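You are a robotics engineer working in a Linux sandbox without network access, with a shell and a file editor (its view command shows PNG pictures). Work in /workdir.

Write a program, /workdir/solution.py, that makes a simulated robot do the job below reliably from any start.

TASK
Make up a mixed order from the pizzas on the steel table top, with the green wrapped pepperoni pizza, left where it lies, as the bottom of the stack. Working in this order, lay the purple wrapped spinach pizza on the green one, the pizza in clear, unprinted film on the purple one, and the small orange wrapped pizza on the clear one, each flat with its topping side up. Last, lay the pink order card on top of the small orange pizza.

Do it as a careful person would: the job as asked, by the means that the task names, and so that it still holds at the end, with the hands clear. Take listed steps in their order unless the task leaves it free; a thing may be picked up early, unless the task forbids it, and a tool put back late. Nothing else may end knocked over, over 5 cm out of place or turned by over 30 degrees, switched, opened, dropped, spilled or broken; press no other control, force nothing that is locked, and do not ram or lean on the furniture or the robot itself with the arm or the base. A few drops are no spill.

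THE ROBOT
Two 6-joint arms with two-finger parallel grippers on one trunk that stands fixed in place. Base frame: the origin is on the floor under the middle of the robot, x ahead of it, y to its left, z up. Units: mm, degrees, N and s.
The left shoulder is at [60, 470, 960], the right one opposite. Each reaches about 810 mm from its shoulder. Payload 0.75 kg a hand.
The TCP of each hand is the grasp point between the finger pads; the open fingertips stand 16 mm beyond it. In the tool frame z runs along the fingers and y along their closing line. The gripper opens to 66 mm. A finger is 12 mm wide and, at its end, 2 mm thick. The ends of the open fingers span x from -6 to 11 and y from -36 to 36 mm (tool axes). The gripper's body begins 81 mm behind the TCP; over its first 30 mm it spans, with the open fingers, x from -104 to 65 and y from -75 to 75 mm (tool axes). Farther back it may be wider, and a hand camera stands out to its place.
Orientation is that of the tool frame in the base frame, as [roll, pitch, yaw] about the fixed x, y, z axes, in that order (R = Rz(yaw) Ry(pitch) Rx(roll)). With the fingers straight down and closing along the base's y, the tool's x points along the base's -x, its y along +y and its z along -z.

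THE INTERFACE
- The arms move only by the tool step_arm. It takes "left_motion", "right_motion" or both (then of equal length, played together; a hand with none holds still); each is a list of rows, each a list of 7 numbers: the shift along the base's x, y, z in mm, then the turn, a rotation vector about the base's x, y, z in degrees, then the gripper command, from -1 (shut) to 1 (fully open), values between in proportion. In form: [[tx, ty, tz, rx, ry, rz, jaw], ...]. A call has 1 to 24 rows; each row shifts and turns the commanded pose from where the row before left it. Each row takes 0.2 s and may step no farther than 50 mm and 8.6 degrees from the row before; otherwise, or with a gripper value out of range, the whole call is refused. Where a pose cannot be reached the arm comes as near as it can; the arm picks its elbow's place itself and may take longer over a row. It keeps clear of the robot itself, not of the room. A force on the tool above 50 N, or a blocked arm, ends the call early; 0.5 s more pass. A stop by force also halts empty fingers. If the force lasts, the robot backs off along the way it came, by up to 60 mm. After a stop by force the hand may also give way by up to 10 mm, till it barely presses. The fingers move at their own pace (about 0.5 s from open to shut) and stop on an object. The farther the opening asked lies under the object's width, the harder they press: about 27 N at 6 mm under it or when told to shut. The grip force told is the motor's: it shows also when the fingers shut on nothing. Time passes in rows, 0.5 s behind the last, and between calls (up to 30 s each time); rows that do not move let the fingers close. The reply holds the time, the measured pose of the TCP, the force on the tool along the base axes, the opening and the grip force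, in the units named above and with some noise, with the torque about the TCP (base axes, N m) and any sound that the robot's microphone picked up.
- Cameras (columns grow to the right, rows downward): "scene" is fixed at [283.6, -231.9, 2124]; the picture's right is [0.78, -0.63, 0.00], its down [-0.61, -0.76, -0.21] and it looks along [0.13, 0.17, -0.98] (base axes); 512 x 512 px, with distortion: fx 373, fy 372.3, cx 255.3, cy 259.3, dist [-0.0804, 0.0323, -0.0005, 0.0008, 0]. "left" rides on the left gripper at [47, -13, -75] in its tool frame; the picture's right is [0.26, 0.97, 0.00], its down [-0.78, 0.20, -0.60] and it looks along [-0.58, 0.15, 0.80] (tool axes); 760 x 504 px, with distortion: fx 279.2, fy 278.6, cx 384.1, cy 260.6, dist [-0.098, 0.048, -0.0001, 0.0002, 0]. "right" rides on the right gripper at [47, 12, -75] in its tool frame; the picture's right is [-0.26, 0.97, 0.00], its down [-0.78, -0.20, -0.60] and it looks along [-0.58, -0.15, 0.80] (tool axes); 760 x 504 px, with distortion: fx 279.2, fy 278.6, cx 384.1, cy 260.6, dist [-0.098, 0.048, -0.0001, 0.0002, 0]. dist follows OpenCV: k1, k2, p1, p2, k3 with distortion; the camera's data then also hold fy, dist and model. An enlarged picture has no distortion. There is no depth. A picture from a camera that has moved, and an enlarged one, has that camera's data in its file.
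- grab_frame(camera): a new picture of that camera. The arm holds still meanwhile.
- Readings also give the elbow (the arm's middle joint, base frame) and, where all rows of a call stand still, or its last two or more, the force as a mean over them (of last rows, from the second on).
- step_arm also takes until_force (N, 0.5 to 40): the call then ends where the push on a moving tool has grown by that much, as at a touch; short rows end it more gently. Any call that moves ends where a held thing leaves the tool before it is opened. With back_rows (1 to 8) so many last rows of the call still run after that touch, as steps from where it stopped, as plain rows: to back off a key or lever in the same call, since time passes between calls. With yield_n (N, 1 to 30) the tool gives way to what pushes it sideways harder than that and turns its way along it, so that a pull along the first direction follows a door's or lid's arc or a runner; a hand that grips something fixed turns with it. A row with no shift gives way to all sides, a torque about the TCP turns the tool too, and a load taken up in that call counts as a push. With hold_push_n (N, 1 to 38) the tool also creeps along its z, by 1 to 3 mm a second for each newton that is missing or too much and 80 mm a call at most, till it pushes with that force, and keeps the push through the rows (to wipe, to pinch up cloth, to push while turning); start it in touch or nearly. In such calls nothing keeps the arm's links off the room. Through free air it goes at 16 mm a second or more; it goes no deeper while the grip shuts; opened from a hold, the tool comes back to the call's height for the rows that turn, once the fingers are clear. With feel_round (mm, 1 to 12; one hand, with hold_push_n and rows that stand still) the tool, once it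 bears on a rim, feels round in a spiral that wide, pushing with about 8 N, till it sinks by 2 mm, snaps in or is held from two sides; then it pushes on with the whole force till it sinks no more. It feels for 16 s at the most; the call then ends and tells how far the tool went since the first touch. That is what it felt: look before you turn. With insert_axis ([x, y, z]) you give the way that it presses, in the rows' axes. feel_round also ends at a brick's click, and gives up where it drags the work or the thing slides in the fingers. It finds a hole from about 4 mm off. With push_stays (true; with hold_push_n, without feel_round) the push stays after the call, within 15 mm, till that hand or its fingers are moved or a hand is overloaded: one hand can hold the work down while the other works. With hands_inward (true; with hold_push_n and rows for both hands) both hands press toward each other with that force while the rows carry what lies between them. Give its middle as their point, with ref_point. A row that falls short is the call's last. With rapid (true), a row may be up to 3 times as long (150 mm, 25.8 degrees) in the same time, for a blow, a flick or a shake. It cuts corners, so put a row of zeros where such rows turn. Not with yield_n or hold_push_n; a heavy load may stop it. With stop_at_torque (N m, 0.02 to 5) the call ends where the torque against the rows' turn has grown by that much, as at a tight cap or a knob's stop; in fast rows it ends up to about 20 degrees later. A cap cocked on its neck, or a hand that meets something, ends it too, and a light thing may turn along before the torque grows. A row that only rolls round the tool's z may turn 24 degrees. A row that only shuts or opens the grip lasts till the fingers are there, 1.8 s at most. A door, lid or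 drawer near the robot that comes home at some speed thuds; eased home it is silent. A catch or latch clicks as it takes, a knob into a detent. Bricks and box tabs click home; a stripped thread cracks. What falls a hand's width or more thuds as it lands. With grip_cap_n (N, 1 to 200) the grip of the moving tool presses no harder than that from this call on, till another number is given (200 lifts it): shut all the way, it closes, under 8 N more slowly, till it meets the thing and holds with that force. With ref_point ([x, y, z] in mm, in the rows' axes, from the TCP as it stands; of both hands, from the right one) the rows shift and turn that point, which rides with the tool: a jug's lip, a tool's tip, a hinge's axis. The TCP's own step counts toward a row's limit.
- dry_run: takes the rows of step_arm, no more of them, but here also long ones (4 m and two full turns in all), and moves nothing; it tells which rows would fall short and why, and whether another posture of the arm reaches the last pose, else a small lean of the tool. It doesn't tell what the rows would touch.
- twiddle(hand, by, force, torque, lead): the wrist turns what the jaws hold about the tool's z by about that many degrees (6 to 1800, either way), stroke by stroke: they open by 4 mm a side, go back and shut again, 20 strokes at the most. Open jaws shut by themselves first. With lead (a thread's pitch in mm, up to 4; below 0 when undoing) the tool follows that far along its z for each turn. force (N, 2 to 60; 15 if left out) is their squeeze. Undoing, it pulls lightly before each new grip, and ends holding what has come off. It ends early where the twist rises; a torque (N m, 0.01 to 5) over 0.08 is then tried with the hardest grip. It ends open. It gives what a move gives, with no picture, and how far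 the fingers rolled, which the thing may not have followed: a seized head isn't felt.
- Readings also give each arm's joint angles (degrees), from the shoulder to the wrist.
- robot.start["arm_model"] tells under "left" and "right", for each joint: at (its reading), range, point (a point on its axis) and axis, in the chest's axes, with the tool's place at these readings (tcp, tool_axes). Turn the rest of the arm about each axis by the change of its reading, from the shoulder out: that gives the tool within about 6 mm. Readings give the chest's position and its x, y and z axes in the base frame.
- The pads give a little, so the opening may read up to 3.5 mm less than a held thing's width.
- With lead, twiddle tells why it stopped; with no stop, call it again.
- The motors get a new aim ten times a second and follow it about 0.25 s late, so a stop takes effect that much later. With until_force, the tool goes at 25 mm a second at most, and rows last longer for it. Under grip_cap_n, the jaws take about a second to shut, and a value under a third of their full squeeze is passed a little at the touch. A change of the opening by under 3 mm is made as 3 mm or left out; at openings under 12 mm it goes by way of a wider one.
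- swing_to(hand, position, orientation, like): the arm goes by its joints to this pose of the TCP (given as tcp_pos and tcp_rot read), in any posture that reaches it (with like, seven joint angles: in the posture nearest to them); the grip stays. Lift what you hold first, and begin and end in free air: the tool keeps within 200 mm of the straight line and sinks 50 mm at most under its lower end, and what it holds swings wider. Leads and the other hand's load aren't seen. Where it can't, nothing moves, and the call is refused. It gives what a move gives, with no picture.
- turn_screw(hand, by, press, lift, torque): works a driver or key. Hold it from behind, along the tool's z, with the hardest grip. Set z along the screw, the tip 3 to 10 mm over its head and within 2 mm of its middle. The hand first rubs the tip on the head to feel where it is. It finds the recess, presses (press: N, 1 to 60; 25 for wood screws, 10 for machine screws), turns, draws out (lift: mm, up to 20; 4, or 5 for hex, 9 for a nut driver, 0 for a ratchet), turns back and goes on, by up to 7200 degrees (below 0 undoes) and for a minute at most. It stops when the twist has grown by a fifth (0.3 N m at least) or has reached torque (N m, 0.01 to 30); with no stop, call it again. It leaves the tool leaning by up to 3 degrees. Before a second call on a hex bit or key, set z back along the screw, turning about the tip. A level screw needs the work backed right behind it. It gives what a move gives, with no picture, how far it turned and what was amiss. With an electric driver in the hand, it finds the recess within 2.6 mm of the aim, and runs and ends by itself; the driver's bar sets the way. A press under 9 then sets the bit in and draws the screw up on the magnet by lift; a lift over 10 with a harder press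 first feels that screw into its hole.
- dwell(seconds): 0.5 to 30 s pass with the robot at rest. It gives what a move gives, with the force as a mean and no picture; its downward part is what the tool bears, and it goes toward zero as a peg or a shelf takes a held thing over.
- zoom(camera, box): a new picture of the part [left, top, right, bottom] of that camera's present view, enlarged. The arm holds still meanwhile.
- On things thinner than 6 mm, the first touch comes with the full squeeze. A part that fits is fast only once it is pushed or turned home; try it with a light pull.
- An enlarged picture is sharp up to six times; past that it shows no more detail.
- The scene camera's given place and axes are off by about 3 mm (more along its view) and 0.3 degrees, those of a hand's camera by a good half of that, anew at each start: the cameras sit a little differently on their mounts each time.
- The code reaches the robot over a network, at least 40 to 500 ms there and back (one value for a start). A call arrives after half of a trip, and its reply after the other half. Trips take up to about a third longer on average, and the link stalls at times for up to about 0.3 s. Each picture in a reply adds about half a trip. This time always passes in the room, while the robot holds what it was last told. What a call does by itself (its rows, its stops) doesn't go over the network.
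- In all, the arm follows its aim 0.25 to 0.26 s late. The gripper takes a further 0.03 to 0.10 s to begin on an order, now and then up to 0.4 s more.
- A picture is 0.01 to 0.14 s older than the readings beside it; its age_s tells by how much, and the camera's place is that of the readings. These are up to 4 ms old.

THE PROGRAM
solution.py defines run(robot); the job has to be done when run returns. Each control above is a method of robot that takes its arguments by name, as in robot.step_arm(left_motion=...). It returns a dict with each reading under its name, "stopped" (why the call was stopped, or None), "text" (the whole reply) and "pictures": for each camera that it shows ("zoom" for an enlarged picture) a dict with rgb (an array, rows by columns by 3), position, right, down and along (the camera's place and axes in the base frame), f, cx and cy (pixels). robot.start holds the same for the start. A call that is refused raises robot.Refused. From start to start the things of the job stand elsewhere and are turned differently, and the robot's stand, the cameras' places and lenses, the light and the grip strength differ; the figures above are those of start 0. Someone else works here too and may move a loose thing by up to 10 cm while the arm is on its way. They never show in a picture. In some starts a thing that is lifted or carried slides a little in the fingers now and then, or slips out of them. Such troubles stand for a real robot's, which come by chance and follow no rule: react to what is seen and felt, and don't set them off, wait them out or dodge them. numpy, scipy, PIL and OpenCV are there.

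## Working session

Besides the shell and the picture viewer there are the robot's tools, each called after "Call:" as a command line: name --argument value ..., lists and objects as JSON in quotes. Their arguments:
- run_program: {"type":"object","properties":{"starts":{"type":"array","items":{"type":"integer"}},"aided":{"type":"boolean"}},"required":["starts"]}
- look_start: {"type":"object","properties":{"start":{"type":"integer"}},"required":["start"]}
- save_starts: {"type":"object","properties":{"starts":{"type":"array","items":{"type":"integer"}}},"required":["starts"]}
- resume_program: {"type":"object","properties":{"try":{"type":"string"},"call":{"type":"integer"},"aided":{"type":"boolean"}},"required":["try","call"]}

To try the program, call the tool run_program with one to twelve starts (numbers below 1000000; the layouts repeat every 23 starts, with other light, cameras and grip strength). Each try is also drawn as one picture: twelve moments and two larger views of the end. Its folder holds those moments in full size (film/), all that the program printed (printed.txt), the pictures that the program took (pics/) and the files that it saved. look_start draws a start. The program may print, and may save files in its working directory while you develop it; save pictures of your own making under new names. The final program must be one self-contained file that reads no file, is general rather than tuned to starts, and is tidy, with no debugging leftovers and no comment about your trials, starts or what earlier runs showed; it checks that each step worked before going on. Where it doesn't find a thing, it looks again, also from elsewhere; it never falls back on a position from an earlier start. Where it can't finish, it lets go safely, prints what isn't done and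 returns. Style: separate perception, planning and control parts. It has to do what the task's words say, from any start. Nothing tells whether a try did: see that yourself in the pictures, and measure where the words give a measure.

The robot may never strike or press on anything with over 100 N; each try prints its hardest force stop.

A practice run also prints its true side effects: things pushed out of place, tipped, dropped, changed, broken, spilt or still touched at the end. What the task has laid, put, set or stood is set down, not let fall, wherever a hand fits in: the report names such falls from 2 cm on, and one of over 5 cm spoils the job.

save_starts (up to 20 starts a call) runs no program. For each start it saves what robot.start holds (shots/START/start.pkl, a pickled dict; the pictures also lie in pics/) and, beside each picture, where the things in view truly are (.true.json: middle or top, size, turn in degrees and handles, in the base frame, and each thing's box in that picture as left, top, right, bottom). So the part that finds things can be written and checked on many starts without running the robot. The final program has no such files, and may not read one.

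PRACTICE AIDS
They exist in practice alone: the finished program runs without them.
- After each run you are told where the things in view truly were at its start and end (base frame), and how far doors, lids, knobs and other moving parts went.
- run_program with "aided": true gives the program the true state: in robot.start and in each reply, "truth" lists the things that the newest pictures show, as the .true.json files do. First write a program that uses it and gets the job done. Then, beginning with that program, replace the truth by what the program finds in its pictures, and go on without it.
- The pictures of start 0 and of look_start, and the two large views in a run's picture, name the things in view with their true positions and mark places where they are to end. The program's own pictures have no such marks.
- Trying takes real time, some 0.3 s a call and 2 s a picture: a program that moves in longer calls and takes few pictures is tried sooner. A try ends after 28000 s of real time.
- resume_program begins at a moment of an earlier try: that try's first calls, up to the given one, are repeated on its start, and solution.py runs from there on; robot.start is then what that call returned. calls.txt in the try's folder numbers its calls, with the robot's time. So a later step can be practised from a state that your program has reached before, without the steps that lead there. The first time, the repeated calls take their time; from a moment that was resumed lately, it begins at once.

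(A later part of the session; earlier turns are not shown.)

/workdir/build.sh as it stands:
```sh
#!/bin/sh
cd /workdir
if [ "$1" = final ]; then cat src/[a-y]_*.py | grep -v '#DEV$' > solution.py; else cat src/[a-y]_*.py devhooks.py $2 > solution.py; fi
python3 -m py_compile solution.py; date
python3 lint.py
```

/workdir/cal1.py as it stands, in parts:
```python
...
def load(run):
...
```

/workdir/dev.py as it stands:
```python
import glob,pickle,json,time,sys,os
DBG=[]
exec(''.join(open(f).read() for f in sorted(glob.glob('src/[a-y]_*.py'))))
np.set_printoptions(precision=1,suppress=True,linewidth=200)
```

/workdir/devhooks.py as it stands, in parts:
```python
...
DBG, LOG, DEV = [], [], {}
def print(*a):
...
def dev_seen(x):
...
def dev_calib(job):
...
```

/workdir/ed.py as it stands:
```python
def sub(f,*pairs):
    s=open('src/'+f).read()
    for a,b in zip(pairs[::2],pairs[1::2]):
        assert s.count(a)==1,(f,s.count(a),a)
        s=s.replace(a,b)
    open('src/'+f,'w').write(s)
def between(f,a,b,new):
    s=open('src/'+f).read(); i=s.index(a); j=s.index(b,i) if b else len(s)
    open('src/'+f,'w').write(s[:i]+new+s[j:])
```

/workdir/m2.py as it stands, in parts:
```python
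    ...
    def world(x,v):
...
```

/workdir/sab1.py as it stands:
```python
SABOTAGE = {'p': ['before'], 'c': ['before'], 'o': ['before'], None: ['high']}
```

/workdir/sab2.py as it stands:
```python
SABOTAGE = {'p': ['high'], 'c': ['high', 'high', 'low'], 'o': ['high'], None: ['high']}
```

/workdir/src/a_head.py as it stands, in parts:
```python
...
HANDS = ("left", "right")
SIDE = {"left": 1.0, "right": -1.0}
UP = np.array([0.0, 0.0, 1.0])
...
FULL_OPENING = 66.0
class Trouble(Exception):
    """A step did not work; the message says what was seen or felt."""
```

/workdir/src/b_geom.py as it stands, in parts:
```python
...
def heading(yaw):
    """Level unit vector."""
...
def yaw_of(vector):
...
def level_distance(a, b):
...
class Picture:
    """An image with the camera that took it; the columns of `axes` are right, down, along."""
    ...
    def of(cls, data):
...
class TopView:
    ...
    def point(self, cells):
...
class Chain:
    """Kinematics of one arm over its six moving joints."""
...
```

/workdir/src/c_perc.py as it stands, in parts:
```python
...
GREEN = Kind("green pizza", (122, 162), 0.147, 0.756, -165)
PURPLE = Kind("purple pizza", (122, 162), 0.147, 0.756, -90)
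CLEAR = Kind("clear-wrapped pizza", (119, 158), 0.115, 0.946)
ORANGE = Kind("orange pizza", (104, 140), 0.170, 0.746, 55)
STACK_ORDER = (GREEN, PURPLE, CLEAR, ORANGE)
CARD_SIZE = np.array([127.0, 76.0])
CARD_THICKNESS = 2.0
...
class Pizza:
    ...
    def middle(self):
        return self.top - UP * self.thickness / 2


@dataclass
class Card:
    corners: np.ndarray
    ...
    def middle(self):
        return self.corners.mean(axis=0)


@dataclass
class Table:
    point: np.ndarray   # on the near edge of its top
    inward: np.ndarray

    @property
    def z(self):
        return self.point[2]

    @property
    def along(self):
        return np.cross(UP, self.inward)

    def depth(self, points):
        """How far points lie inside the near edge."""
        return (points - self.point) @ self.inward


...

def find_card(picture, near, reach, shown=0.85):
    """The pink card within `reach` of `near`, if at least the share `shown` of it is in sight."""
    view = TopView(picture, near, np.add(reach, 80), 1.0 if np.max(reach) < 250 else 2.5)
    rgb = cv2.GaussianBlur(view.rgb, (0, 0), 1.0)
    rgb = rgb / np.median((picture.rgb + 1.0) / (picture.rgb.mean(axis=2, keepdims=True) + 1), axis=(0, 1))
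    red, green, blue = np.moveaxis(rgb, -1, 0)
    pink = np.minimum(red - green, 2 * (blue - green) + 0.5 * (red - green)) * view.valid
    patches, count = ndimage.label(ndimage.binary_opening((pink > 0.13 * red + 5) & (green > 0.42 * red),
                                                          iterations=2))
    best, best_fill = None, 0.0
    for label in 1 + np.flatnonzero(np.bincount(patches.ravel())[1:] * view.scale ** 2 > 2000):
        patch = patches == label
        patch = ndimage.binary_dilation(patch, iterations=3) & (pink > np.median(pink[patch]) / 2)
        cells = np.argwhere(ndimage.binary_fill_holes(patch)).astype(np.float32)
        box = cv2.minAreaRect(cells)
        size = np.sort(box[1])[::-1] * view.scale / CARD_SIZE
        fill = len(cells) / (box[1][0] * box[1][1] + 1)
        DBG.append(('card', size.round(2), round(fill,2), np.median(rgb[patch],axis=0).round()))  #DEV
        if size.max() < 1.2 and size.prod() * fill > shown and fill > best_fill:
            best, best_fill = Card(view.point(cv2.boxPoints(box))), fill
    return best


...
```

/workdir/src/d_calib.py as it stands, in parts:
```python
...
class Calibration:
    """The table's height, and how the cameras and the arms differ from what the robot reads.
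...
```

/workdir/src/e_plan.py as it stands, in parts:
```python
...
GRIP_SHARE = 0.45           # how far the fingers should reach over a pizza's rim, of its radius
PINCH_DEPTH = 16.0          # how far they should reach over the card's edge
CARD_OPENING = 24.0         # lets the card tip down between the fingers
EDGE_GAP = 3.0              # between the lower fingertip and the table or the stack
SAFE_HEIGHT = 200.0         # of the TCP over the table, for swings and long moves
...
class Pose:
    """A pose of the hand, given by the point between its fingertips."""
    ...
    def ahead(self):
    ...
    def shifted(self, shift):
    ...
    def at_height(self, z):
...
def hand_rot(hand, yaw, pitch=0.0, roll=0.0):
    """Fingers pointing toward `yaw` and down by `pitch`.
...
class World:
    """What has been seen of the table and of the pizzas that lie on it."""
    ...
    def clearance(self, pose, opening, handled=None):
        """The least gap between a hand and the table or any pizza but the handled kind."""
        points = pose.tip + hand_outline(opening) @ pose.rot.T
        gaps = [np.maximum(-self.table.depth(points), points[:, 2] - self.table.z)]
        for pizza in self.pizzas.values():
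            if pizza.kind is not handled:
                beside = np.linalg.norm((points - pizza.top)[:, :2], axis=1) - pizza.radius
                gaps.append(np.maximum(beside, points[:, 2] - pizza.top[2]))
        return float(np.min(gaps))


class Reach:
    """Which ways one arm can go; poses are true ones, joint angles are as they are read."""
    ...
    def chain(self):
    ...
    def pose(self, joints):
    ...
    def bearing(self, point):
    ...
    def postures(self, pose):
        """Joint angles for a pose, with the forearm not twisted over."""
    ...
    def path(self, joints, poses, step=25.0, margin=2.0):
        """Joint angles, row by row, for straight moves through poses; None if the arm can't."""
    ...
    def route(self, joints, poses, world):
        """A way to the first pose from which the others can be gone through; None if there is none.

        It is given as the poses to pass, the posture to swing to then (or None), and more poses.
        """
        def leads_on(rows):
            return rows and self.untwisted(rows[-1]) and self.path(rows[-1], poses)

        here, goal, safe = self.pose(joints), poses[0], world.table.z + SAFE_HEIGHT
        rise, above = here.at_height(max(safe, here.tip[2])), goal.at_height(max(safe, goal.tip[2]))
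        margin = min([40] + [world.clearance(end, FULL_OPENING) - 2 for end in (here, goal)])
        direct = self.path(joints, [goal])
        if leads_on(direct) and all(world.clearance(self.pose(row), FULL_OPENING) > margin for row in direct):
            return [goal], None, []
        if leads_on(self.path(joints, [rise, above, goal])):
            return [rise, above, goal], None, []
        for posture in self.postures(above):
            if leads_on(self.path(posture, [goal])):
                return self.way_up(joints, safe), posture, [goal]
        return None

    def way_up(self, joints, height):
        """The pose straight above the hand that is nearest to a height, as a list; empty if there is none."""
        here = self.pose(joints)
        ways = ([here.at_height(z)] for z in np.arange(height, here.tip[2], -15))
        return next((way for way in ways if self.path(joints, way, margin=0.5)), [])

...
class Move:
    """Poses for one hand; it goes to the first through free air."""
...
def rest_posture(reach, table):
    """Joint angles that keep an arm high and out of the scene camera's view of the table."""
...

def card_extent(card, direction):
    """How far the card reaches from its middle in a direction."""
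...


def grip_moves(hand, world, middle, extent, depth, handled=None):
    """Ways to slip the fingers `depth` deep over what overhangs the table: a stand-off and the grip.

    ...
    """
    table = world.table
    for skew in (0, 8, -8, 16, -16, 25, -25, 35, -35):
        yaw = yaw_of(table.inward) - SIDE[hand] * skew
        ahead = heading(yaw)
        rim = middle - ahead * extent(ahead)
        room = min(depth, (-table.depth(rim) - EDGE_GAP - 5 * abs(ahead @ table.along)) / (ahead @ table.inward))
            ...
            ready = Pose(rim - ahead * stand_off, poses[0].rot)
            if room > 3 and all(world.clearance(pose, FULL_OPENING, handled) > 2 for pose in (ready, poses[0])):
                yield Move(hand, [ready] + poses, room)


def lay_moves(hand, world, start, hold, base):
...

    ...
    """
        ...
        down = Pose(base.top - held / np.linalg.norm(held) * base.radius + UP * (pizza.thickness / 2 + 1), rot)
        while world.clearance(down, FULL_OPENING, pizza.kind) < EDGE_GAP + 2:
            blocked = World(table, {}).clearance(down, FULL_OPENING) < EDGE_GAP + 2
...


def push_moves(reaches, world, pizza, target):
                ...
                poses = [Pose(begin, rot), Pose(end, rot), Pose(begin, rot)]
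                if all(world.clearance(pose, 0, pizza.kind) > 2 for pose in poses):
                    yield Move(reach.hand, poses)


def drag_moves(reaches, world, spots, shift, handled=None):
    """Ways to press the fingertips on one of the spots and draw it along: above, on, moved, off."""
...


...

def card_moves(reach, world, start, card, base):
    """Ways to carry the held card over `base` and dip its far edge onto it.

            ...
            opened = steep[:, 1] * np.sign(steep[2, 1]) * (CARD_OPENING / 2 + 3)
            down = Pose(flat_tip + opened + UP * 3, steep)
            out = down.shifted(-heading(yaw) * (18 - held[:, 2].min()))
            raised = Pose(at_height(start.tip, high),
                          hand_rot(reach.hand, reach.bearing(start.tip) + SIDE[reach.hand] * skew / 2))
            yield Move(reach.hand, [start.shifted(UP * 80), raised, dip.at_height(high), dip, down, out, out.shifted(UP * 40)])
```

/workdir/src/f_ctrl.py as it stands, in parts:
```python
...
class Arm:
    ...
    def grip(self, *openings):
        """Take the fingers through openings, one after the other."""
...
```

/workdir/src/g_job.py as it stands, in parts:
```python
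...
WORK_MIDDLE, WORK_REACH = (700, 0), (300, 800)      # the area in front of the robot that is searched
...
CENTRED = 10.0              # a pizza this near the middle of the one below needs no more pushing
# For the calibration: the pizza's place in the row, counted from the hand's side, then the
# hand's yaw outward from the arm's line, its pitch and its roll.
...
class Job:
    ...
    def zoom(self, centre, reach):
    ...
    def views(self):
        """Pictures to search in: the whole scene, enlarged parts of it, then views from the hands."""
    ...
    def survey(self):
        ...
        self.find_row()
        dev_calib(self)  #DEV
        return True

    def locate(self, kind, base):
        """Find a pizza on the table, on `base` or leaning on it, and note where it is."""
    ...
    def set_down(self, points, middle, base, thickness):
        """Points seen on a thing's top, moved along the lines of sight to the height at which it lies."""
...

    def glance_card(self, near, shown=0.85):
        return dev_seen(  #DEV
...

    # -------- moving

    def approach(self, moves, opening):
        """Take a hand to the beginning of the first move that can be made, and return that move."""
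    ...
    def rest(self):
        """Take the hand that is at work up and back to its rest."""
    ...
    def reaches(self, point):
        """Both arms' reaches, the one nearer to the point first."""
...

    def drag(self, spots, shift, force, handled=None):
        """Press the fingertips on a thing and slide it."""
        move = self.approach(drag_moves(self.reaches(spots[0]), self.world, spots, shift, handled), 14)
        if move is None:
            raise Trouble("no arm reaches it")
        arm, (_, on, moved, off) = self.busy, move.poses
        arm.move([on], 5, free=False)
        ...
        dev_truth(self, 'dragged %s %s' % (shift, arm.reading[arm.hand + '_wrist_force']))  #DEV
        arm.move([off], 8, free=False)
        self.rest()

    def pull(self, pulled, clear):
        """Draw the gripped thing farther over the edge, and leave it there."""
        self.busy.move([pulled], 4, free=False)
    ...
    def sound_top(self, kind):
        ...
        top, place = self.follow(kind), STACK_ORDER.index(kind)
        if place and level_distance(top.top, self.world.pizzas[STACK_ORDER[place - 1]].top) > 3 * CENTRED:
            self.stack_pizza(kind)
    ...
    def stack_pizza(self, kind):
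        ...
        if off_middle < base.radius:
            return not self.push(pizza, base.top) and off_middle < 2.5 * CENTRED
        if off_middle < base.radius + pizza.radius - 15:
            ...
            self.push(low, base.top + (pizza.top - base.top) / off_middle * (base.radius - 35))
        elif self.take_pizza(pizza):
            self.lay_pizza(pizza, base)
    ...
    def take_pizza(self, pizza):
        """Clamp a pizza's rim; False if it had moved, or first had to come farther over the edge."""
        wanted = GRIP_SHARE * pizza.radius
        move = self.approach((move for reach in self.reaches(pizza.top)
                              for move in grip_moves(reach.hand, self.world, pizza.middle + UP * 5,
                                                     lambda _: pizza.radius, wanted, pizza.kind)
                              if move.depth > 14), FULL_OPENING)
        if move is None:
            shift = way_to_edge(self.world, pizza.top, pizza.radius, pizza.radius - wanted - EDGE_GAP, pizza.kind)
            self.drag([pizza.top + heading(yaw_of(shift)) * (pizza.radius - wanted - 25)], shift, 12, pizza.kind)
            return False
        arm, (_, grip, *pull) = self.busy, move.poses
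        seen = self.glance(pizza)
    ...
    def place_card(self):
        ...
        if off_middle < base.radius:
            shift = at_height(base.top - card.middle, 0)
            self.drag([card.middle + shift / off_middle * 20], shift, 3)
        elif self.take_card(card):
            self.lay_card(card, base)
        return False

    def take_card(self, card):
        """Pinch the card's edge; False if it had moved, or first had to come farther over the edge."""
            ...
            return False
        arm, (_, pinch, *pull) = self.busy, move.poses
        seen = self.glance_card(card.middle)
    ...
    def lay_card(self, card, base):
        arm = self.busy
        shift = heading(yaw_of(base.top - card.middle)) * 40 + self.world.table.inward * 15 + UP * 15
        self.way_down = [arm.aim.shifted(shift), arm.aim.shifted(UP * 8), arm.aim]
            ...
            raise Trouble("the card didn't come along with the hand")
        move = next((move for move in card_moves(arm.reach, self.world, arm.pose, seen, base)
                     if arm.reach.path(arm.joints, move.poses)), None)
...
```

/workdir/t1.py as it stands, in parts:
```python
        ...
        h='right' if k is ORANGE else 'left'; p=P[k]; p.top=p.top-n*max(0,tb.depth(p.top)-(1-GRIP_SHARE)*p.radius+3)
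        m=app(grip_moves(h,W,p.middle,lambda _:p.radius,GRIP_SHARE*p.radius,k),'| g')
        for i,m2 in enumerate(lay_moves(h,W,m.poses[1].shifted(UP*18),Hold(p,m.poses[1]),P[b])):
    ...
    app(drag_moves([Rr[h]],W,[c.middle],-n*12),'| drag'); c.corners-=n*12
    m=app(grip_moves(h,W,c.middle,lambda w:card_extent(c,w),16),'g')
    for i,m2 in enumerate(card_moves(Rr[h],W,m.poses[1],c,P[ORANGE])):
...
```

```bash
cd /workdir && cat > p4.py <<'E'
exec(open('rl.py').read())
for f in sorted(glob.glob('shots/*/start.pkl'))+sorted(glob.glob('runs/01[23]*/start.pkl')):
    st=pickle.load(open(f,'rb')); pic=Picture.of(st['pictures']['scene']); DBG.clear()
    c=find_card(pic,np.array([700,0,900.]),(300,800),0.35)
    print(f.split('/')[1],[(d[1].tolist(),d[2],round(float((d[3][2]-d[3][1])/(d[3][0]-d[3][1])),2),round(float(d[3][1]/d[3][0]),2)) for d in DBG])
E
python3 p4.py
```

```text
0 [([0.97, 1.04], 0.86, 0.53, 0.74)]
1 [([1.03, 1.06], 0.86, 0.88, 0.71)]
12 [([1.0, 1.02], 0.96, 0.4, 0.68), ([0.73, 1.1], 0.8, 0.28, 0.47)]
13 [([1.0, 1.02], 0.92, 0.38, 0.69), ([0.72, 1.09], 0.82, 0.25, 0.52)]
14 [([1.02, 1.04], 0.9, 0.38, 0.71)]
15 [([0.99, 1.06], 0.91, 0.52, 0.67), ([0.75, 1.07], 0.85, 0.17, 0.49)]
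16 [([1.02, 1.08], 0.9, 0.44, 0.66)]
18 [([0.89, 1.07], 0.85, 0.49, 0.69)]
19 [([0.96, 1.02], 0.88, 0.66, 0.73), ([0.67, 1.07], 0.79, -0.01, 0.46)]
2 [([1.01, 1.03], 0.91, 0.32, 0.71)]
5 [([0.97, 1.05], 0.84, 0.5, 0.7), ([0.65, 1.07], 0.81, 0.34, 0.58)]
6 [([0.97, 1.03], 0.84, 0.41, 0.69)]
7 [([0.9, 1.06], 0.85, 0.6, 0.73), ([0.69, 0.84], 0.82, 0.2, 0.62)]
8 [([0.87, 1.02], 0.88, 0.45, 0.69), ([0.68, 1.05], 0.81, -0.05, 0.47)]
9 [([1.01, 1.08], 0.89, 0.48, 0.71), ([0.7, 1.09], 0.81, 0.16, 0.59)]
012_start101 [([1.0, 1.04], 0.91, 0.31, 0.7)]
012_start13 [([1.0, 1.02], 0.92, 0.38, 0.69), ([0.72, 1.09], 0.82, 0.25, 0.52)]
012_start15 [([0.99, 1.06], 0.91, 0.52, 0.67), ([0.75, 1.07], 0.85, 0.17, 0.49)]
012_start18 [([0.89, 1.07], 0.85, 0.49, 0.69)]
012_start19 [([0.96, 1.02], 0.88, 0.66, 0.73), ([0.67, 1.07], 0.79, -0.01, 0.46)]
012_start23 [([0.96, 1.05], 0.85, 0.56, 0.75), ([0.68, 1.07], 0.8, 0.14, 0.57)]
012_start28 [([0.99, 1.06], 0.83, 0.8, 0.77)]
012_start37 [([1.0, 1.05], 0.9, 0.47, 0.75), ([0.71, 1.07], 0.84, 0.33, 0.58)]
012_start39 [([1.02, 1.02], 0.95, 0.43, 0.69)]
012_start47 [([0.96, 1.02], 0.87, 0.33, 0.69), ([0.63, 0.8], 0.81, -0.04, 0.61)]
012_start54 [([0.96, 1.02], 0.87, 0.38, 0.68)]
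012_start76 [([0.91, 0.99], 0.9, 0.34, 0.66)]
013_start13 [([1.0, 1.02], 0.92, 0.38, 0.69), ([0.72, 1.09], 0.82, 0.25, 0.52)]
013_start39 [([1.02, 1.02], 0.95, 0.43, 0.69)]
013_start46 [([0.98, 1.02], 0.87, 0.61, 0.72), ([0.65, 1.09], 0.84, 0.07, 0.65)]
013_start76 [([0.91, 0.99], 0.9, 0.34, 0.66)]
```

```bash
cd /workdir && python3 - <<'E'
from ed import *
sub('c_perc.py',
'''def find_card(picture, near, reach, shown=0.85):
    """The pink card within `reach` of `near`, if at least the share `shown` of it is in sight."""''',
'''def find_card(picture, near, reach):
    """The pink card within `reach` of `near`: a patch of its size, or a smaller one with square corners."""''',
'best, best_fill = None, 0.0','best, best_area = None, 0.3',
'''        size = np.sort(box[1])[::-1] * view.scale / CARD_SIZE
        fill = len(cells) / (box[1][0] * box[1][1] + 1)
        DBG.append(('card', size.round(2), round(fill,2), np.median(rgb[patch],axis=0).round()))  #DEV
        if size.max() < 1.2 and size.prod() * fill > shown and fill > best_fill:
            best, best_fill = Card(view.point(cv2.boxPoints(box))), fill
''','''        card, fill = Card(view.point(cv2.boxPoints(box))), len(cells) / (box[1][0] * box[1][1] + 1)
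        DBG.append(('card', card.size.round(2), round(fill,2), np.median(rgb[patch],axis=0).round()))  #DEV
        if card.size.max() < 1.2 and fill > (0.7 if card.whole else 0.87) and card.size.prod() * fill > best_area:
            best, best_area = card, card.size.prod() * fill
''',
'''        return self.corners.mean(axis=0)
''','''        return self.corners.mean(axis=0)

    @property
    def sides(self):
        return self.corners[[1, 3]] - self.corners[0]

    @property
    def size(self):
        """Its length and width as they are seen, in shares of an order card's."""
        return np.sort(np.linalg.norm(self.sides, axis=1))[::-1] / CARD_SIZE

    @property
    def whole(self):
        """Seen at its full size, so neither leaning nor much hidden."""
        return self.size.min() > 0.85

    def extent(self, direction):
        """How far it reaches from its middle in a direction."""
        return float(0.5 / np.max(np.abs(self.sides @ direction) / np.sum(self.sides ** 2, axis=1)))
''',
'''        return self.top - UP * self.thickness / 2
''','''        return self.top - UP * self.thickness / 2

    def extent(self, _direction):
        return self.radius
''')
between('e_plan.py','def card_extent(','    table = world.table\n    for skew in (0, 8','''def grip_moves(hand, world, thing, depth, rise):
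    """Ways to slip the fingers `depth` deep over what overhangs the table: a stand-off and the grip.

    The hand is `rise` higher than the thing's middle, so that it doesn't press it down.  Where the
    thing overhangs too little, two more poses draw it farther out and take the opened fingers off it.
    """
''')
sub('e_plan.py',
'rim = middle - ahead * extent(ahead)','rim = thing.middle + UP * rise - ahead * thing.extent(ahead)',
'FULL_OPENING, handled) > 2 for pose in (ready','FULL_OPENING, thing) > 2 for pose in (ready',
'or any pizza but the handled kind.','or any pizza but the handled one.',
'if pizza.kind is not handled:','if pizza.kind is not getattr(handled, "kind", None):',
'world.clearance(down, FULL_OPENING, pizza.kind)','world.clearance(down, FULL_OPENING, pizza)',
'world.clearance(pose, 0, pizza.kind)','world.clearance(pose, 0, pizza)')
between('e_plan.py','''        here, goal, safe = self.pose''','    def way_up','''        def free(rows):
            return all(world.clearance(self.pose(row), FULL_OPENING) > margin for row in rows)

        here, goal, safe = self.pose(joints), poses[0], world.table.z + SAFE_HEIGHT
        margin = min([40] + [world.clearance(end, FULL_OPENING) - 2 for end in (here, goal)])
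        rows = self.path(joints, [goal])
        if leads_on(rows) and free(rows):
            return [goal], None, []
        rise = self.way_up(joints, safe)
        for nearer in (0, 50, 100):
            above = goal.at_height(max(safe, goal.tip[2])).shifted(-heading(self.bearing(goal.tip)) * nearer)
            descent = [goal.shifted(UP * (above.tip[2] - goal.tip[2]) / 3), goal]
            rows = self.path(joints, rise + [above] + descent)
            if leads_on(rows) and free(rows):
                return rise + [above] + descent, None, []
            for posture in self.postures(above):
                rows = self.path(posture, descent)
                if leads_on(rows) and free(rows):
                    return rise, posture, descent
        return None

''')
between('e_plan.py','def drag_moves(','def card_moves','''def drag_moves(reaches, world, spots, shift):
    """Ways to press the fingertips on one of the spots and draw it along: above, on, moved, off."""
    for pitch in (75, 60, 48, 35, 22):
        for skew in (0, 25, -25):
            for reach in reaches:
                rot = hand_rot(reach.hand, reach.bearing(spots[0]) + SIDE[reach.hand] * skew, pitch, 90)
                for spot in spots:
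                    on = Pose(spot + UP * 6 * np.cos(np.radians(pitch)), rot)
                    poses = [on.shifted(UP * 25), on, on.shifted(shift), on.shifted(shift + UP * 60)]
                    if all(world.clearance(pose, DRAG_OPENING) > 0 for pose in poses):
                        yield Move(reach.hand, poses)


def way_to_edge(world, thing, overhang):
    """The shift that makes a thing overhang the table's edge by so much, clear of the other pizzas."""
    table = world.table
    others = [pizza for pizza in world.pizzas.values() if pizza is not thing]
    half_width, depth = thing.extent(table.along), thing.extent(table.inward) - overhang

    def cost(shift):
        overlap = sum(max(0, half_width + other.radius + 15 * share
                          - level_distance(thing.middle + shift * share, other.top))
                      for other in others for share in np.linspace(0.2, 1, 5))
        return 10 * overlap + np.linalg.norm(shift)

    return min((table.inward * (depth - table.depth(thing.middle)) + table.along * aside
                for aside in range(-250, 251, 5)), key=cost)


''')
sub('e_plan.py','EDGE_GAP = 3.0 ','DRAG_OPENING = 14.0         # two fingertips side by side keep a dragged thing from turning\nEDGE_GAP = 3.0 ')
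between('g_job.py','    def glance_card(','    # -------- moving','''    def glance_card(self, near):
        return dev_seen(  #DEV
            find_card(self.zoom(near, 130), near, 50))  #DEV
        return find_card(self.zoom(near, 130), near, 50)

    def search_card(self):
        for picture in self.views():
            card = find_card(picture, at_height(WORK_MIDDLE, self.world.table.z), WORK_REACH)
            card = card and self.glance_card(card.middle)
            if card:
                return card
        raise Trouble("the card isn't to be seen")

    def locate_card(self, base):
        """Find the card, on the table or on `base`, and note where it is."""
        card = self.card and self.glance_card(self.card.middle)
        if not (card and card.whole):
            card = self.search_card()
        self.card = Card(self.set_down(card.corners, card.middle, base, CARD_THICKNESS))
        return self.card

''')
sub('g_job.py',
'def drag(self, spots, shift, force, handled=None):','def drag(self, spots, shift, force):',
'spots, shift, handled), 14)','spots, shift), DRAG_OPENING)',
'        elif self.take_pizza(pizza):','        elif not self.guard_card(pizza, base) and self.take_pizza(pizza):',
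'''        dev_calib(self)  #DEV
''','''        dev_calib(self)  #DEV
        with suppress(Trouble):
            self.locate_card(self.world.pizzas[GREEN])
''')
between('g_job.py','        wanted = GRIP_SHARE * pizza.radius','        arm, (_, grip, *pull)','''        move = self.approach((move for reach in self.reaches(pizza.top)
                              for move in grip_moves(reach.hand, self.world, pizza, GRIP_SHARE * pizza.radius, 5)
                              if move.depth > 12), FULL_OPENING)
        if move is None:
            spots = [pizza.top - self.world.table.inward * (pizza.radius - inside) for inside in (55, 40, 25)]
            self.drag(spots, way_to_edge(self.world, pizza, 32), 10)
            return False
''')
between('g_job.py','    def take_card(self','        arm, (_, pinch, *pull)','''    def guard_card(self, pizza, base):
        """Slide the card back if the pizza has drawn it so far out that it would fall; True if so."""
        if self.card is None or level_distance(self.card.middle, pizza.top) > pizza.radius + 120:
            return False
        table, card = self.world.table, self.glance_card(self.card.middle)
        if card is None or table.depth(card.middle) > 6:
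            self.card = card or self.card
            return False
        card = self.locate_card(base)
        print('! guard card', table.depth(card.middle).round())  #DEV
        if self.take_card(card):
            back = self.busy.aim.shifted(table.inward * min(20 - table.depth(card.middle),
                                                            -table.depth(self.busy.aim.tip) - 2 * EDGE_GAP))
            self.pull(back, back.shifted(-back.ahead * (PINCH_DEPTH + 12)))
        return True

    def take_card(self, card):
        """Pinch the card's edge; False if it had moved, or first had to come farther over the edge."""
        move = self.approach((move for reach in self.reaches(card.middle)
                              for move in grip_moves(reach.hand, self.world, card, PINCH_DEPTH, 2)
                              if move.depth > 4.5 and card.whole), FULL_OPENING)
        if move is None:
            shift = way_to_edge(self.world, card, PINCH_DEPTH + 2 * EDGE_GAP)
            away = heading(yaw_of(card.middle - self.world.pizzas[GREEN].top))
            self.drag([card.middle + away * card.extent(away) * share for share in (0, 0.35, 0.7)], shift, 4)
            return False
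''')
sub('g_job.py','"""Draw the gripped thing farther over the edge, and leave it there."""','"""Slide the gripped thing over the table, and leave it there."""')
E
cat > t2.py <<'E'
exec(open('dev.py').read())
for s in (0,1,5,7,9,13,16):
    st=pickle.load(open(f'shots/{s}/start.pkl','rb')); T=json.load(open(f'shots/{s}/pics/000_scene.true.json'))['things']
    cal=Calibration({h:Chain(st,h) for h in HANDS}); Rr={h:Reach(h,cal) for h in HANDS}
    P={k:Pizza(k,at_height(t['centre'],t['foot_top_z'][1]),t['size'][0]/2) for k,t in zip((PURPLE,GREEN,CLEAR,ORANGE),T)}
    n=heading(T[4]['yaw']+90); tb=Table(at_height(T[4]['centre']-n*30,T[0]['foot_top_z'][0]),n); W=World(tb,P)
    Q={h:rest_posture(Rr[h],tb) for h in HANDS}; o=f'{s}:'; t0=time.time()
    def app(spots,shift,tag):
        global o
        for i,m in enumerate(drag_moves(sorted(Rr.values(),key=lambda r:level_distance(spots[0],r.chain.shoulder)),W,spots,shift)):
            r=Rr[m.hand].route(Q[m.hand],m.poses,W)
            if r: o+=f" {tag}{m.hand[0]}{np.degrees(np.arcsin(-m.poses[0].ahead[2])):.0f}"; return m
        o+=f' {tag}:NONE'
    for b,k in zip(STACK_ORDER,STACK_ORDER[1:]):
        p=P[k]; p.top=p.top+n*100
        app([p.top-n*(p.radius-i) for i in (55,40,25)],way_to_edge(W,p,32),k.name[0].upper()); p.top=at_height(P[b].top,P[b].top[2]+p.thickness)
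    g=P[GREEN]
    for mid in [T[4]['centre']+n*d for d in (15,100)]+[at_height(g.top+heading(a)*(g.radius+60),tb.z+2) for a in (-110,-90,-60)]+[P[ORANGE].top+heading(a)*100+UP*2 for a in (-90,-140)]:
        c=Card(np.array([mid+n*38*a+tb.along*63*b for a,b in((1,1),(1,-1),(-1,-1),(-1,1))])); away=heading(yaw_of(c.middle-g.top))
        if mid[2]>tb.z+30: sh=at_height(g.top-c.middle,0); app([c.middle+sh/5],sh,'top')
        else: app([c.middle+away*c.extent(away)*f for f in (0,.35,.7)],way_to_edge(W,c,22),'K')
    print(o,'%.0fs'%(time.time()-t0))
E
sed -i 's/grip_moves(h,W,p.middle,lambda _:p.radius,GRIP_SHARE\*p.radius,k)/grip_moves(h,W,p,GRIP_SHARE*p.radius,5)/; s/grip_moves(h,W,c.middle,lambda w:card_extent(c,w),16)/grip_moves(h,W,c,16,2)/' t1.py; ./build.sh dev sab1.py; python3 t1.py | grep -c "NONE\|FAIL\|None"; python3 t2.py
```

```text
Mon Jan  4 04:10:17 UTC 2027
0
0: Pl75 Cl75 Or75 Kr75 Kr75 Kr75 Kr75 Kr60 topr48 topr48 3s
1: Pl60 Cl75 Or75 Kr75 Kr60 Kr75 Kr75 Kr48 topr48 topr48 5s
5: Pl75 Cl75 Or60 Kr75 Kr60 Kr75 Kr60 K:NONE top:NONE top:NONE 7s
7: Pl48 Cl75 Or60 Kr75 Kr60 Kr75 Kr60 K:NONE top:NONE top:NONE 10s
9: Pl48 Cl60 Or75 Kr75 Kr75 Kr75 Kr60 K:NONE top:NONE top:NONE 8s
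13: Pl60 Cl75 Or75 Kr75 Kr60 Kr75 Kr75 Kr48 topr48 topr48 6s
16: Pl60 Cl60 Or60 Kr75 Kr60 Kr75 Kr60 K:NONE top:NONE top:NONE 10sTraceback (most recent call last):
  File "/workdir/t1.py", line 34, in <module>
    m=app(grip_moves(h,W,c,16,2),'g')
  File "/workdir/t1.py", line 13, in app
    p=Rr[m.hand].path(Q[m.hand],r[0]); assert p is not None,tag
                                              ^^^^^^^^^^^^^
AssertionError: g
```

```bash
cd /workdir && python3 - <<'E'
from ed import *
sub('e_plan.py','(75, 60, 48, 35, 22)','(75, 60, 48, 38, 28, 20)')
sub('g_job.py',
'''        """Press the fingertips on a thing and slide it."""''','''        """Press the fingertips on a thing and slide it; False if no arm can."""''',
'''            raise Trouble("no arm reaches it")
''','''            return False
''',
'''        arm.move([off], 8, free=False)
        self.rest()
''','''        arm.move([off], 8, free=False)
        self.rest()
        return True
''',
'''            self.drag(spots, way_to_edge(self.world, pizza, 32), 10)
''','''            if not self.drag(spots, way_to_edge(self.world, pizza, 32), 10):
                raise Trouble(f"no arm reaches the {pizza.kind.name}")
''',
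'''            self.drag([card.middle + away * card.extent(away) * share for share in (0, 0.35, 0.7)], shift, 4)
''','''            if not self.drag([card.middle + away * card.extent(away) * share for share in (0, 0.35, 0.7)], shift, 4):
                raise Trouble("no arm reaches the card")
''',
'''            shift = at_height(base.top - card.middle, 0)
            self.drag([card.middle + shift / off_middle * 20], shift, 3)
        elif self.take_card(card):
''','''            way = heading(yaw_of(base.top - card.middle))
            return not self.drag([card.middle + way * 10], way * (off_middle - 0.3 * base.radius), 3)
        if self.take_card(card):
''')
E
sed -i 's/path(Q\[m.hand\],r\[0\])/path(Q[m.hand],r[0],margin=0)/' t1.py; sed -i 's/app(\[c.middle+sh\/5\],sh,/app([c.middle+sh\/10],sh*.63,/' t2.py; ./build.sh dev sab1.py; python3 t1.py | grep -c "NONE\|FAIL\|None"; python3 t2.py | cut -c40-
```

```text
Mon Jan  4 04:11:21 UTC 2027
0
r60 topr60 topr60 2s
r48 topr48 topr60 5s
:NONE top:NONE topr38 8s
:NONE top:NONE topr38 10s
:NONE topr38 topr38 9s
Kr48 topr48 topr60 6s
K:NONE topr38 topr38 11s
```

Call:
run_program --starts '[13,39,46,76]' --aided true

```text
start 13: the program ran to its end; ended at 556 s after 411 calls; force stops 0; side effects: none; picture: runs/014_start13/film.png
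truly, at the start (base frame, mm): wrapped pizza middle [632.0, 116.0, 903.0], turned -178.0 degrees; wrapped pizza middle [646.0, -167.0, 903.0], turned -178.0 degrees; clear-wrapped pizza middle [575.0, 439.0, 901.0], turned -178.0 degrees; small wrapped pizza middle [643.0, -456.0, 904.0], turned -178.0 degrees; order card middle [610.0, -620.0, 895.0], turned -88.0 degrees
truly, at the end (base frame, mm): wrapped pizza middle [647.0, -164.0, 923.0], turned 161.0 degrees; wrapped pizza middle [646.0, -167.0, 903.0], turned -178.0 degrees; clear-wrapped pizza middle [645.0, -165.0, 940.0], turned 154.0 degrees; small wrapped pizza middle [625.0, -166.0, 958.0], turned -148.0 degrees; order card middle [624.0, -166.0, 969.0], turned -100.0 degrees; piece of crust middle [724.0, -742.0, 903.0]
! moved p 67
! moved c 119
! moved o 75
! dropped None high 0.38
Trouble: sabotage

start 39: the program ran to its end; ended at 618 s after 411 calls; force stops 0; side effects: none; picture: runs/014_start39/film.png
truly, at the start (base frame, mm): wrapped pizza middle [657.0, 239.0, 919.0], turned 179.0 degrees; wrapped pizza middle [649.0, -36.0, 919.0], turned 179.0 degrees; clear-wrapped pizza middle [665.0, 575.0, 916.0], turned 93.0 degrees; small wrapped pizza middle [633.0, -334.0, 920.0], turned 179.0 degrees; order card middle [590.0, -495.0, 911.0], turned -91.0 degrees
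truly, at the end (base frame, mm): wrapped pizza middle [648.0, -36.0, 938.0], turned 159.0 degrees; wrapped pizza middle [649.0, -36.0, 919.0], turned 179.0 degrees; clear-wrapped pizza middle [649.0, -34.0, 955.0], turned 78.0 degrees; small wrapped pizza middle [641.0, -36.0, 972.0], turned -148.0 degrees; order card middle [651.0, -34.0, 983.0], turned -91.0 degrees; piece of crust middle [697.0, -624.0, 919.0]; scrap tub middle [697.0, -657.0, 949.0], turned -91.0 degrees; piece of crust middle [697.0, -690.0, 918.0]
! moved p 91
! moved c 95
! moved o 75
! dropped None high 0.49
Trouble: sabotage

start 46: the program ran to its end; ended at 635 s after 478 calls; force stops 0; side effects: none; picture: runs/014_start46/film.png
truly, at the start (base frame, mm): wrapped pizza middle [595.0, 200.0, 907.0], turned 177.0 degrees; wrapped pizza middle [580.0, -104.0, 907.0], turned 177.0 degrees; clear-wrapped pizza middle [559.0, 502.0, 905.0], turned 177.0 degrees; small wrapped pizza middle [560.0, -404.0, 909.0], turned 177.0 degrees; order card middle [500.0, -556.0, 898.0], turned -93.0 degrees
truly, at the end (base frame, mm): wrapped pizza middle [579.0, -83.0, 929.0], turned 152.0 degrees; wrapped pizza middle [583.0, -100.0, 907.0], turned 178.0 degrees; clear-wrapped pizza middle [581.0, -76.0, 948.0], turned 157.0 degrees; small wrapped pizza middle [577.0, -102.0, 967.0], turned -156.0 degrees; order card middle [582.0, -135.0, 979.0], turned -87.0 degrees; piece of crust middle [604.0, -687.0, 907.0]; scrap tub middle [602.0, -721.0, 937.0], turned -93.0 degrees; piece of crust middle [601.0, -754.0, 906.0]
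! moved p 61
! moved c 116
! moved o 82
! guard card -8.0
! guard card 4.0
! dropped None high 0.73
Trouble: sabotage

start 76: the program ran to its end; ended at 726 s after 477 calls; force stops 0; side effects: none; picture: runs/014_start76/film.png
truly, at the start (base frame, mm): wrapped pizza middle [716.0, 224.0, 902.0], turned 179.0 degrees; wrapped pizza middle [697.0, -86.0, 902.0], turned 179.0 degrees; clear-wrapped pizza middle [652.0, 526.0, 899.0], turned 179.0 degrees; small wrapped pizza middle [677.0, -380.0, 903.0], turned 179.0 degrees; order card middle [620.0, -534.0, 893.0], turned -91.0 degrees
truly, at the end (base frame, mm): wrapped pizza middle [702.0, -86.0, 924.0], turned 160.0 degrees; wrapped pizza middle [698.0, -86.0, 902.0], turned 179.0 degrees; clear-wrapped pizza middle [699.0, -83.0, 944.0], turned 161.0 degrees; small wrapped pizza middle [697.0, -83.0, 963.0], turned -161.0 degrees; order card middle [657.0, -96.0, 975.0], turned -82.0 degrees; piece of crust middle [728.0, -663.0, 901.0]; scrap tub middle [727.0, -696.0, 931.0], turned -91.0 degrees
! moved p 89
! moved c 121
! moved o 77
! guard card -7.0
! guard card 1.0
! dropped None high 0.3
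Trouble: sabotage
```

```bash
cd /workdir && python3 sm.py 014
```

```text
014_start13: <! moved p 67> P290/-14 P284/28 g25 P285/69 g61 [t2] [t2] P66 P3 | <! moved c 119> C608/-25 C593/20 g17 C592/68 g59 [t3] [t3] [t3] C66 C2 | <! moved o 75> O284/-26 O283/22 g19 O287/59 g52 [t3] [t3] O76 O1 | K469/18.9 g12 K468/22.6 g16 <! dropped None high 0.38> <Trouble: sabotage> K268/10.6 K273/32.5 g15 K1 | F 33.6
014_start39: <! moved p 91> P289/-40 P283/26 g23 P285/65 g60 [t4] [t4] P67 P1 | <! moved c 95> C613/-47 C607/24 g21 C605/63 g58 [t4 s-3,0] [t3 s3,-0] [t3] C68 C3 | <! moved o 75> O285/-29 O277/27 g24 O277/58 g52 [t3] [t3] O78 O2 | K532/35.8 g15 <! dropped None high 0.49> <Trouble: sabotage> K272/-2.3 K278/34.7 g13 K278/40.5 g16 K11 | F 21.4
014_start46: <! moved p 61> P311/-3 P303/24 g21 P305/71 g66 [t3 dw1.1 s3,-0] [t3 dw1.5] P71 P2 | <! moved c 116> C601/-11 C599/21 g18 C596/69 g65 [t2] [t2] [t2] C75 C1 | <! moved o 82> O290/-36 O318/23 g19 O323/66 <! guard card -8.0> g16 O319/52 g47 O324/65 <! guard card 4.0> g16 O323/58 g54 [t2] [t2] O79 O2 | K485/25.4 g16 <! dropped None high 0.73> <Trouble: sabotage> K228/14.8 g6 K232/27.0 g16 O34 K33 | F 21.0
014_start76: <! moved p 89> P327/-47 P311/21 g18 P310/74 g68 [t3] [t3] P72 P1 | <! moved c 121> C610/-12 C613/20 g17 C613/72 g66 [t4 dw1.4 s8,-1] [t3 dw0.9 s-4,2] [t2 dw0.9 s-3,3] C77 C1 | <! moved o 77> O283/-28 O328/24 g21 O331/64 <! guard card -7.0> g16 O330/50 g47 O332/65 <! guard card 1.0> g16 O333/55 g52 O334/64 g58 [t2] [t3] O85 O2 | K492/38.5 g16 <! dropped None high 0.3> <Trouble: sabotage> K326/2.0 K329/26.3 g15 K42 | F 28.3
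```

```bash
cd /workdir && for s in 13 46; do grep -B3 -A60 "dropped None" runs/014_start$s/dev.txt | grep -v "^right_\|^chest\|^left\|^trouble\|rot:\|^right j" | cut -c1-125 | sed 's/(array.*(.err/(err/' | head -34; echo; done
```

```text
seen card [ 612.8 -590.4  910. ]  (err', [-5.2, -3.4, -0.0], 63.5, 'tilt', 0)
  478 r T [ 591. -593. 1058.] err [ 0.9  0.7 -0.6] q [ -4   8 121  28 -47  70] w 1.2 
  481 r T [ 604. -433. 1058.] err [ 0.8  1.4 -3.2] q [ 17   7 115  57 -38  43] w 1.2 
! dropped None high 0.38
  484 r F [ 524. -409. 1068.] err [ 0.5 -0.4 -4.6] q [ 26  -6 128  66 -45  38] w 40.2 
Trouble: sabotage
e: [12.0, 4.9, -3.6]
  487 r F [ 522. -411. 1064.] err [-1.6 -0.4 -2.4] q [ 26  -6 129  67 -45  37] w 0.0 
  489 r F [ 440. -389. 1099.] err [ 0.8  1.1 -3.5] q [ 40 -20 135  85 -56  22] w 0.0 
  493 r s [ 384. -533. 1093.] err [ 2.2  0.7 -3.1] q [-10 -42 158  -4 -28  94] w 65.5 
  494 r T [ 384. -533. 1093.] err [ 0.4  0.3 -3.8] q [ -9 -42 158  -1 -28  91] w 65.5 
seen orange pizza [ 640.4 -167.4  957.7] R 116.3 (0.98,) ('err', [-3.6, -3.4, -0.3], 116.5, 'tilt', 0)
seen nothing [('card', array([1., 1.]), 0.98, array([170., 110., 132.])), 1.17, ('share', 0.98)]
seen card [ 612.3 -434.2  893. ]  (err', [-3.7, -4.2, -1.0], 63.5, 'tilt', 180)
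== card off 268 overhang 10.6
  499 r T [ 385. -533. 1093.] err [ 0.7  0.4 -2.2] q [ -9 -43 158  -1 -26  91] w 14.4 
  502 r s [ 544. -439. 1089.] err [-0.3 -1.  -6.4] q [ 5 19 57 -2 92  3] w 14.4 
  504 r T [ 612. -434.  922.] err [ 0.3  0.3 -2.6] q [ 5 30 72 -3 61  3] w 14.4 
  506 r F [ 612. -434.  897.] err [1.5 1.  3.3] q [ 5 31 74 -2 57  3] w 14.4 
  510 r F [ 587. -435.  897.] err [3.7 0.1 3.6] q [ 5 26 84 -3 51  4] w 14.4 
dragged [-25.6  -1.    0. ] [18.8, 1.0, 7.8] [ 590.4 -434.8  900.1] [('order', [595.0, -433.0, 894.0], -103.0, 180)]
  512 r F [ 587. -435.  957.] err [ -1.8   2.2 -10.4] q [ 5 23 78 -2 61  3] w 14.4 
  514 r F [ 585. -433. 1093.] err [ -1.    3.1 -12.1] q [ 6 24 51 -2 88  3] w 14.4 
  517 r s [ 384. -533. 1093.] err [ 2.5  0.1 -6.5] q [ -9 -42 158  -2 -28  92] w 14.4 
seen orange pizza [ 640.4 -167.4  957.7] R 116.3 (0.98,) ('err', [-3.6, -3.4, -0.3], 116.5, 'tilt', 0)
seen card [ 590.6 -436.2  895. ]  (err', [-4.4, -3.2, 1.0], 63.5, 'tilt', 180)
== card off 273 overhang 32.5
  522 r T [ 511. -439.  897.] err [-0.1  0.6  0.1] q [  7  29 144   1 -86  92] w 65.9 
seen card [ 590.6 -436.2  895. ]  (err', [-4.4, -3.2, 1.0], 63.5, 'tilt', 180)
  526 r F [ 566. -437.  897.] err [-0.6  0.5  1. ] q [  6  32 133   1 -77  92] w 65.9 
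pinched depth 15 width 1.2 [ 566.1 -436.8  895.7] [('order', [595.0, -433.0, 894.0], -103.0, 180)]
  530 r F [ 589. -397.  912.] err [-0.7 -0.  -0.4] q [ 13  31 127   9 -71  89] w 1.2 
seen card [ 613.2 -396.9  910. ]  (err', [-3.8, -3.9, -0.0], 63.5, 'tilt', 180)
  536 r T [ 624. -168. 1058.] err [-1.4  0.6 -1.3] q [ 40  24  77 119 -40 -16] w 1.2 

seen card [ 507.4 -541.1  912.4]  (err', [-2.6, 0.9, -6.6], 63.5, 'tilt', 1)
  541 r T [ 484. -539. 1067.] err [0.3 0.3 1.5] q [  5 -12 143  30 -49  67] w 1.4 
  546 r T [ 538. -223. 1067.] err [ 0.3 -0.1 -0.2] q [ 44   6 107  90 -40  12] w 1.4 
! dropped None high 0.73
  548 r F [ 459. -224. 1096.] err [ 0.9  0.9 -2.8] q [ 53  -6 115  94 -49  10] w 40.3 
Trouble: sabotage
orce: [10.9, 11.8, -0.2]
  551 r F [ 459. -224. 1093.] err [-0.6  0.1 -0.7] q [ 53  -6 116  95 -49  10] w 0.0 
  553 r F [ 378. -226. 1141.] err [ 0.4  0.9 -1. ] q [ 66 -16 116 103 -64   2] w 0.0 
  558 r s [ 383. -533. 1095.] err [ 2.5  0.7 -4.5] q [ -8 -43 158  -4 -26  91] w 65.9 
  559 r T [ 383. -533. 1095.] err [ 0.  -1.4 -2. ] q [ -9 -44 158  -3 -26  90] w 65.9 
seen orange pizza [ 573.6 -100.9  966. ] R 126.7 (1.0,) ('err', [-2.4, 2.1, -1.0], 127.0, 'tilt', 0)
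seen nothing [('card', array([1., 1.]), 0.97, array([172., 112., 139.])), 1.16, ('share', 1.0)]
seen card [ 509.1 -319.6  895.4]  (err', [-2.9, 1.4, -2.6], 63.5, 'tilt', 0)
== card off 228 overhang 14.8
  565 r T [ 431. -316.  899.] err [0.1 0.4 0.3] q [ 49  28 146  46 -88  88] w 65.9 
seen card [ 508.9 -319.8  897.4]  (err', [-3.1, 1.2, -0.6], 63.5, 'tilt', 0)
  568 r F [ 477. -318.  899.] err [-0.4  1.1 -0.2] q [ 41  29 139  39 -83  85] w 65.9 
pinched depth 6 width 1.1 [ 477.4 -316.9  899. ] [('order', [512.0, -321.0, 903.0], -98.0, 4)]
  571 r F [ 465. -318.  899.] err [ 0.1 -0.7  0.8] q [ 43  28 141  40 -84  86] w 1.1 
  577 r T [ 447. -317.  899.] err [-0.4 -0.8  0.4] q [ 46  28 144  43 -86  87] w 65.5 
seen orange pizza [ 573.7 -100.9  966. ] R 126.8 (0.99,) ('err', [-2.3, 2.1, -1.0], 127.0, 'tilt', 0)
seen card [ 496.8 -319.9  897.4]  (err', [-3.2, 2.1, -0.6], 63.5, 'tilt', 0)
== card off 232 overhang 27.0
  579 r T [ 419. -316.  899.] err [0.8 0.2 0.6] q [ 51  28 147  48 -89  89] w 65.5 
seen card [ 496.7 -319.8  897.4]  (err', [-3.3, 2.2, -0.6], 63.5, 'tilt', 0)
  583 r F [ 475. -319.  899.] err [-0.8  1.1 -0.3] q [ 42  29 140  39 -83  85] w 65.5 
pinched depth 16 width 1.4 [ 474.8 -317.7  898.5] [('order', [500.0, -322.0, 900.0], -98.0, 0)]
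  587 r F [ 503. -282.  914.] err [ 2.1 -9.9 -1.1] q [ 42  28 131  43 -77  78] w 1.4 
seen card [ 528.  -294.6  912.4]  (err', [-2.0, 2.4, -2.6], 63.5, 'tilt', 1)
  592 r T [ 558. -103. 1067.] err [ 0.3  0.3 -2.2] q [ 49  20  81 116 -39 -15] w 1.4 
  595 r F [ 558. -103. 1010.] err [-0.1 -0.2 -2.7] q [ 49  23  88 104 -36   0] w 1.4 
dip [ 557.9 -103.  1007.7] [('wrapp', [579.0, -82.0, 929.0], 152.0, 0), ('wrapp', [583.0, -100.0, 907.0], 178.0, 0), ('clear'
  601 r F [ 561. -102.  991.] err [ 1.7 -0.1 -1.5] q [ 46  27  76 137 -43 -32] w 24.5 
```

```bash
cd /workdir && tail -12 runs/014_start13/dev.txt | cut -c1-300; grep -h "^dip\|^down" runs/012_start{15,18}/dev.txt | grep order | cut -c1-30,150-290
```

```text
seen card [ 613.2 -396.9  910. ]  (array([0.5, 0.5]), 0.76) ('err', [-3.8, -3.9, -0.0], 63.5, 'tilt', 180)
  536 r T [ 624. -168. 1058.] err [-1.4  0.6 -1.3] q [ 40  24  77 119 -40 -16] w 1.2 
  539 r F [ 624. -168. 1007.] err [-1.1 -0.3  0.5] q [ 40  27  83 108 -36  -2] w 1.2 
dip [ 622.8 -168.  1007. ] [('wrapp', [647.0, -164.0, 923.0], 161.0, 0), ('wrapp', [646.0, -167.0, 903.0], -178.0, 0), ('clear', [645.0, -165.0, 940.0], 154.0, 0), ('small', [644.0, -164.0, 958.0], -150.0, 0), ('order', [647.0, -164.0, 993.0], -101.0, 153)]
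  545 r F [ 625. -168.  982.] err [-0.6  0.2 -0.4] q [ 38  31  71 140 -44 -33] w 24.2 
down [ 624.7 -167.4  981.4] [('wrapp', [647.0, -164.0, 923.0], 161.0, 0), ('wrapp', [646.0, -167.0, 903.0], -178.0, 0), ('clear', [645.0, -165.0, 940.0], 154.0, 0), ('small', [644.0, -164.0, 958.0], -150.0, 0), ('order', [648.0, -163.0, 975.0], -102.0, 171)]
  549 r F [ 578. -170. 1022.] err [-2.4  2.1 -0.4] q [ 41  22  79 140 -48 -31] w 24.2 
seen orange pizza [ 621.9 -168.9  957.7] R 116.3 (0.86,) ('err', [-3.1, -2.9, -0.3], 116.5, 'tilt', 0)
  555 r T [ 384. -533. 1093.] err [ 0.6  0.  -2.9] q [-10 -42 158  -4 -28  94] w 65.9 
seen card [ 620.5 -164.9  893. ]  (array([1.1, 1.1]), 0.99) ('err', [-3.5, 1.1, -76.0], 63.5, 'tilt', 180)
== card off 1 overhang -10.6
Done: lay the order card on the orange pizza.
dip [ 590.3  -38.4 1004.2] [('93.0, 0), ('small', [608.0, -36.0, 966.0], -162.0, 0), ('order', [613.0, -35.0, 992.0], -77.0, 27)]
down [594.8 -38.1 989.4] [('wr.0, 0), ('small', [608.0, -36.0, 966.0], -162.0, 0), ('order', [617.0, -35.0, 980.0], -77.0, 7)]
dip [ 590.3  -38.9 1019.2] [(' 48.0, 0), ('small', [609.0, -41.0, 979.0], -158.0, 0), ('order', [613.0, -38.0, 1007.0], -77.0, 26)]
down [ 594.9  -40.6 1004.2] [(, 48.0, 0), ('small', [609.0, -41.0, 979.0], -158.0, 0), ('order', [615.0, -39.0, 995.0], -77.0, 7)]
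```

```bash
cd /workdir && python3 - <<'E'
from ed import *
sub('e_plan.py','down = Pose(flat_tip + opened + UP * 3, steep)','down = Pose(flat_tip + opened + UP * 5, steep)',
'out = down.shifted(-heading(yaw) * (18 - held[:, 2].min()))','out = down.shifted(UP * 5 - heading(yaw) * (18 - held[:, 2].min()))',
'''            yield Move(reach.hand, [start.shifted(UP * 80), raised, dip.at_height(high), dip, down, out, out.shifted(UP * 40)])''',
'''            yield Move(reach.hand, [start.shifted(UP * 80), raised, dip.at_height(high), dip,
                                    down, out, out.shifted(UP * 40)])''')
sub('g_job.py','> 3 * CENTRED','> ASKEW','< 2.5 * CENTRED','<= ASKEW',
'# For the calibration','ASKEW = 20.0                # one this far off it can\'t be left so\n# For the calibration')
between('g_job.py','        shift = heading(yaw_of(base.top - card.middle)) * 40','        move = next((move for move in card_moves','''        self.way_down = [arm.aim.shifted(UP * 20), arm.aim]
        arm.move(self.way_down[:1], 6, free=False)
        seen = self.glance_card(card.middle + UP * 20)
        if not arm.holding:
            raise Trouble("the card didn't come along with the hand")
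        if not (seen and seen.whole):
            seen = Card(card.corners + UP * 20)
''')
E
./build.sh dev sab2.py
```

```text
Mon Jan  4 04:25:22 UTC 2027
```

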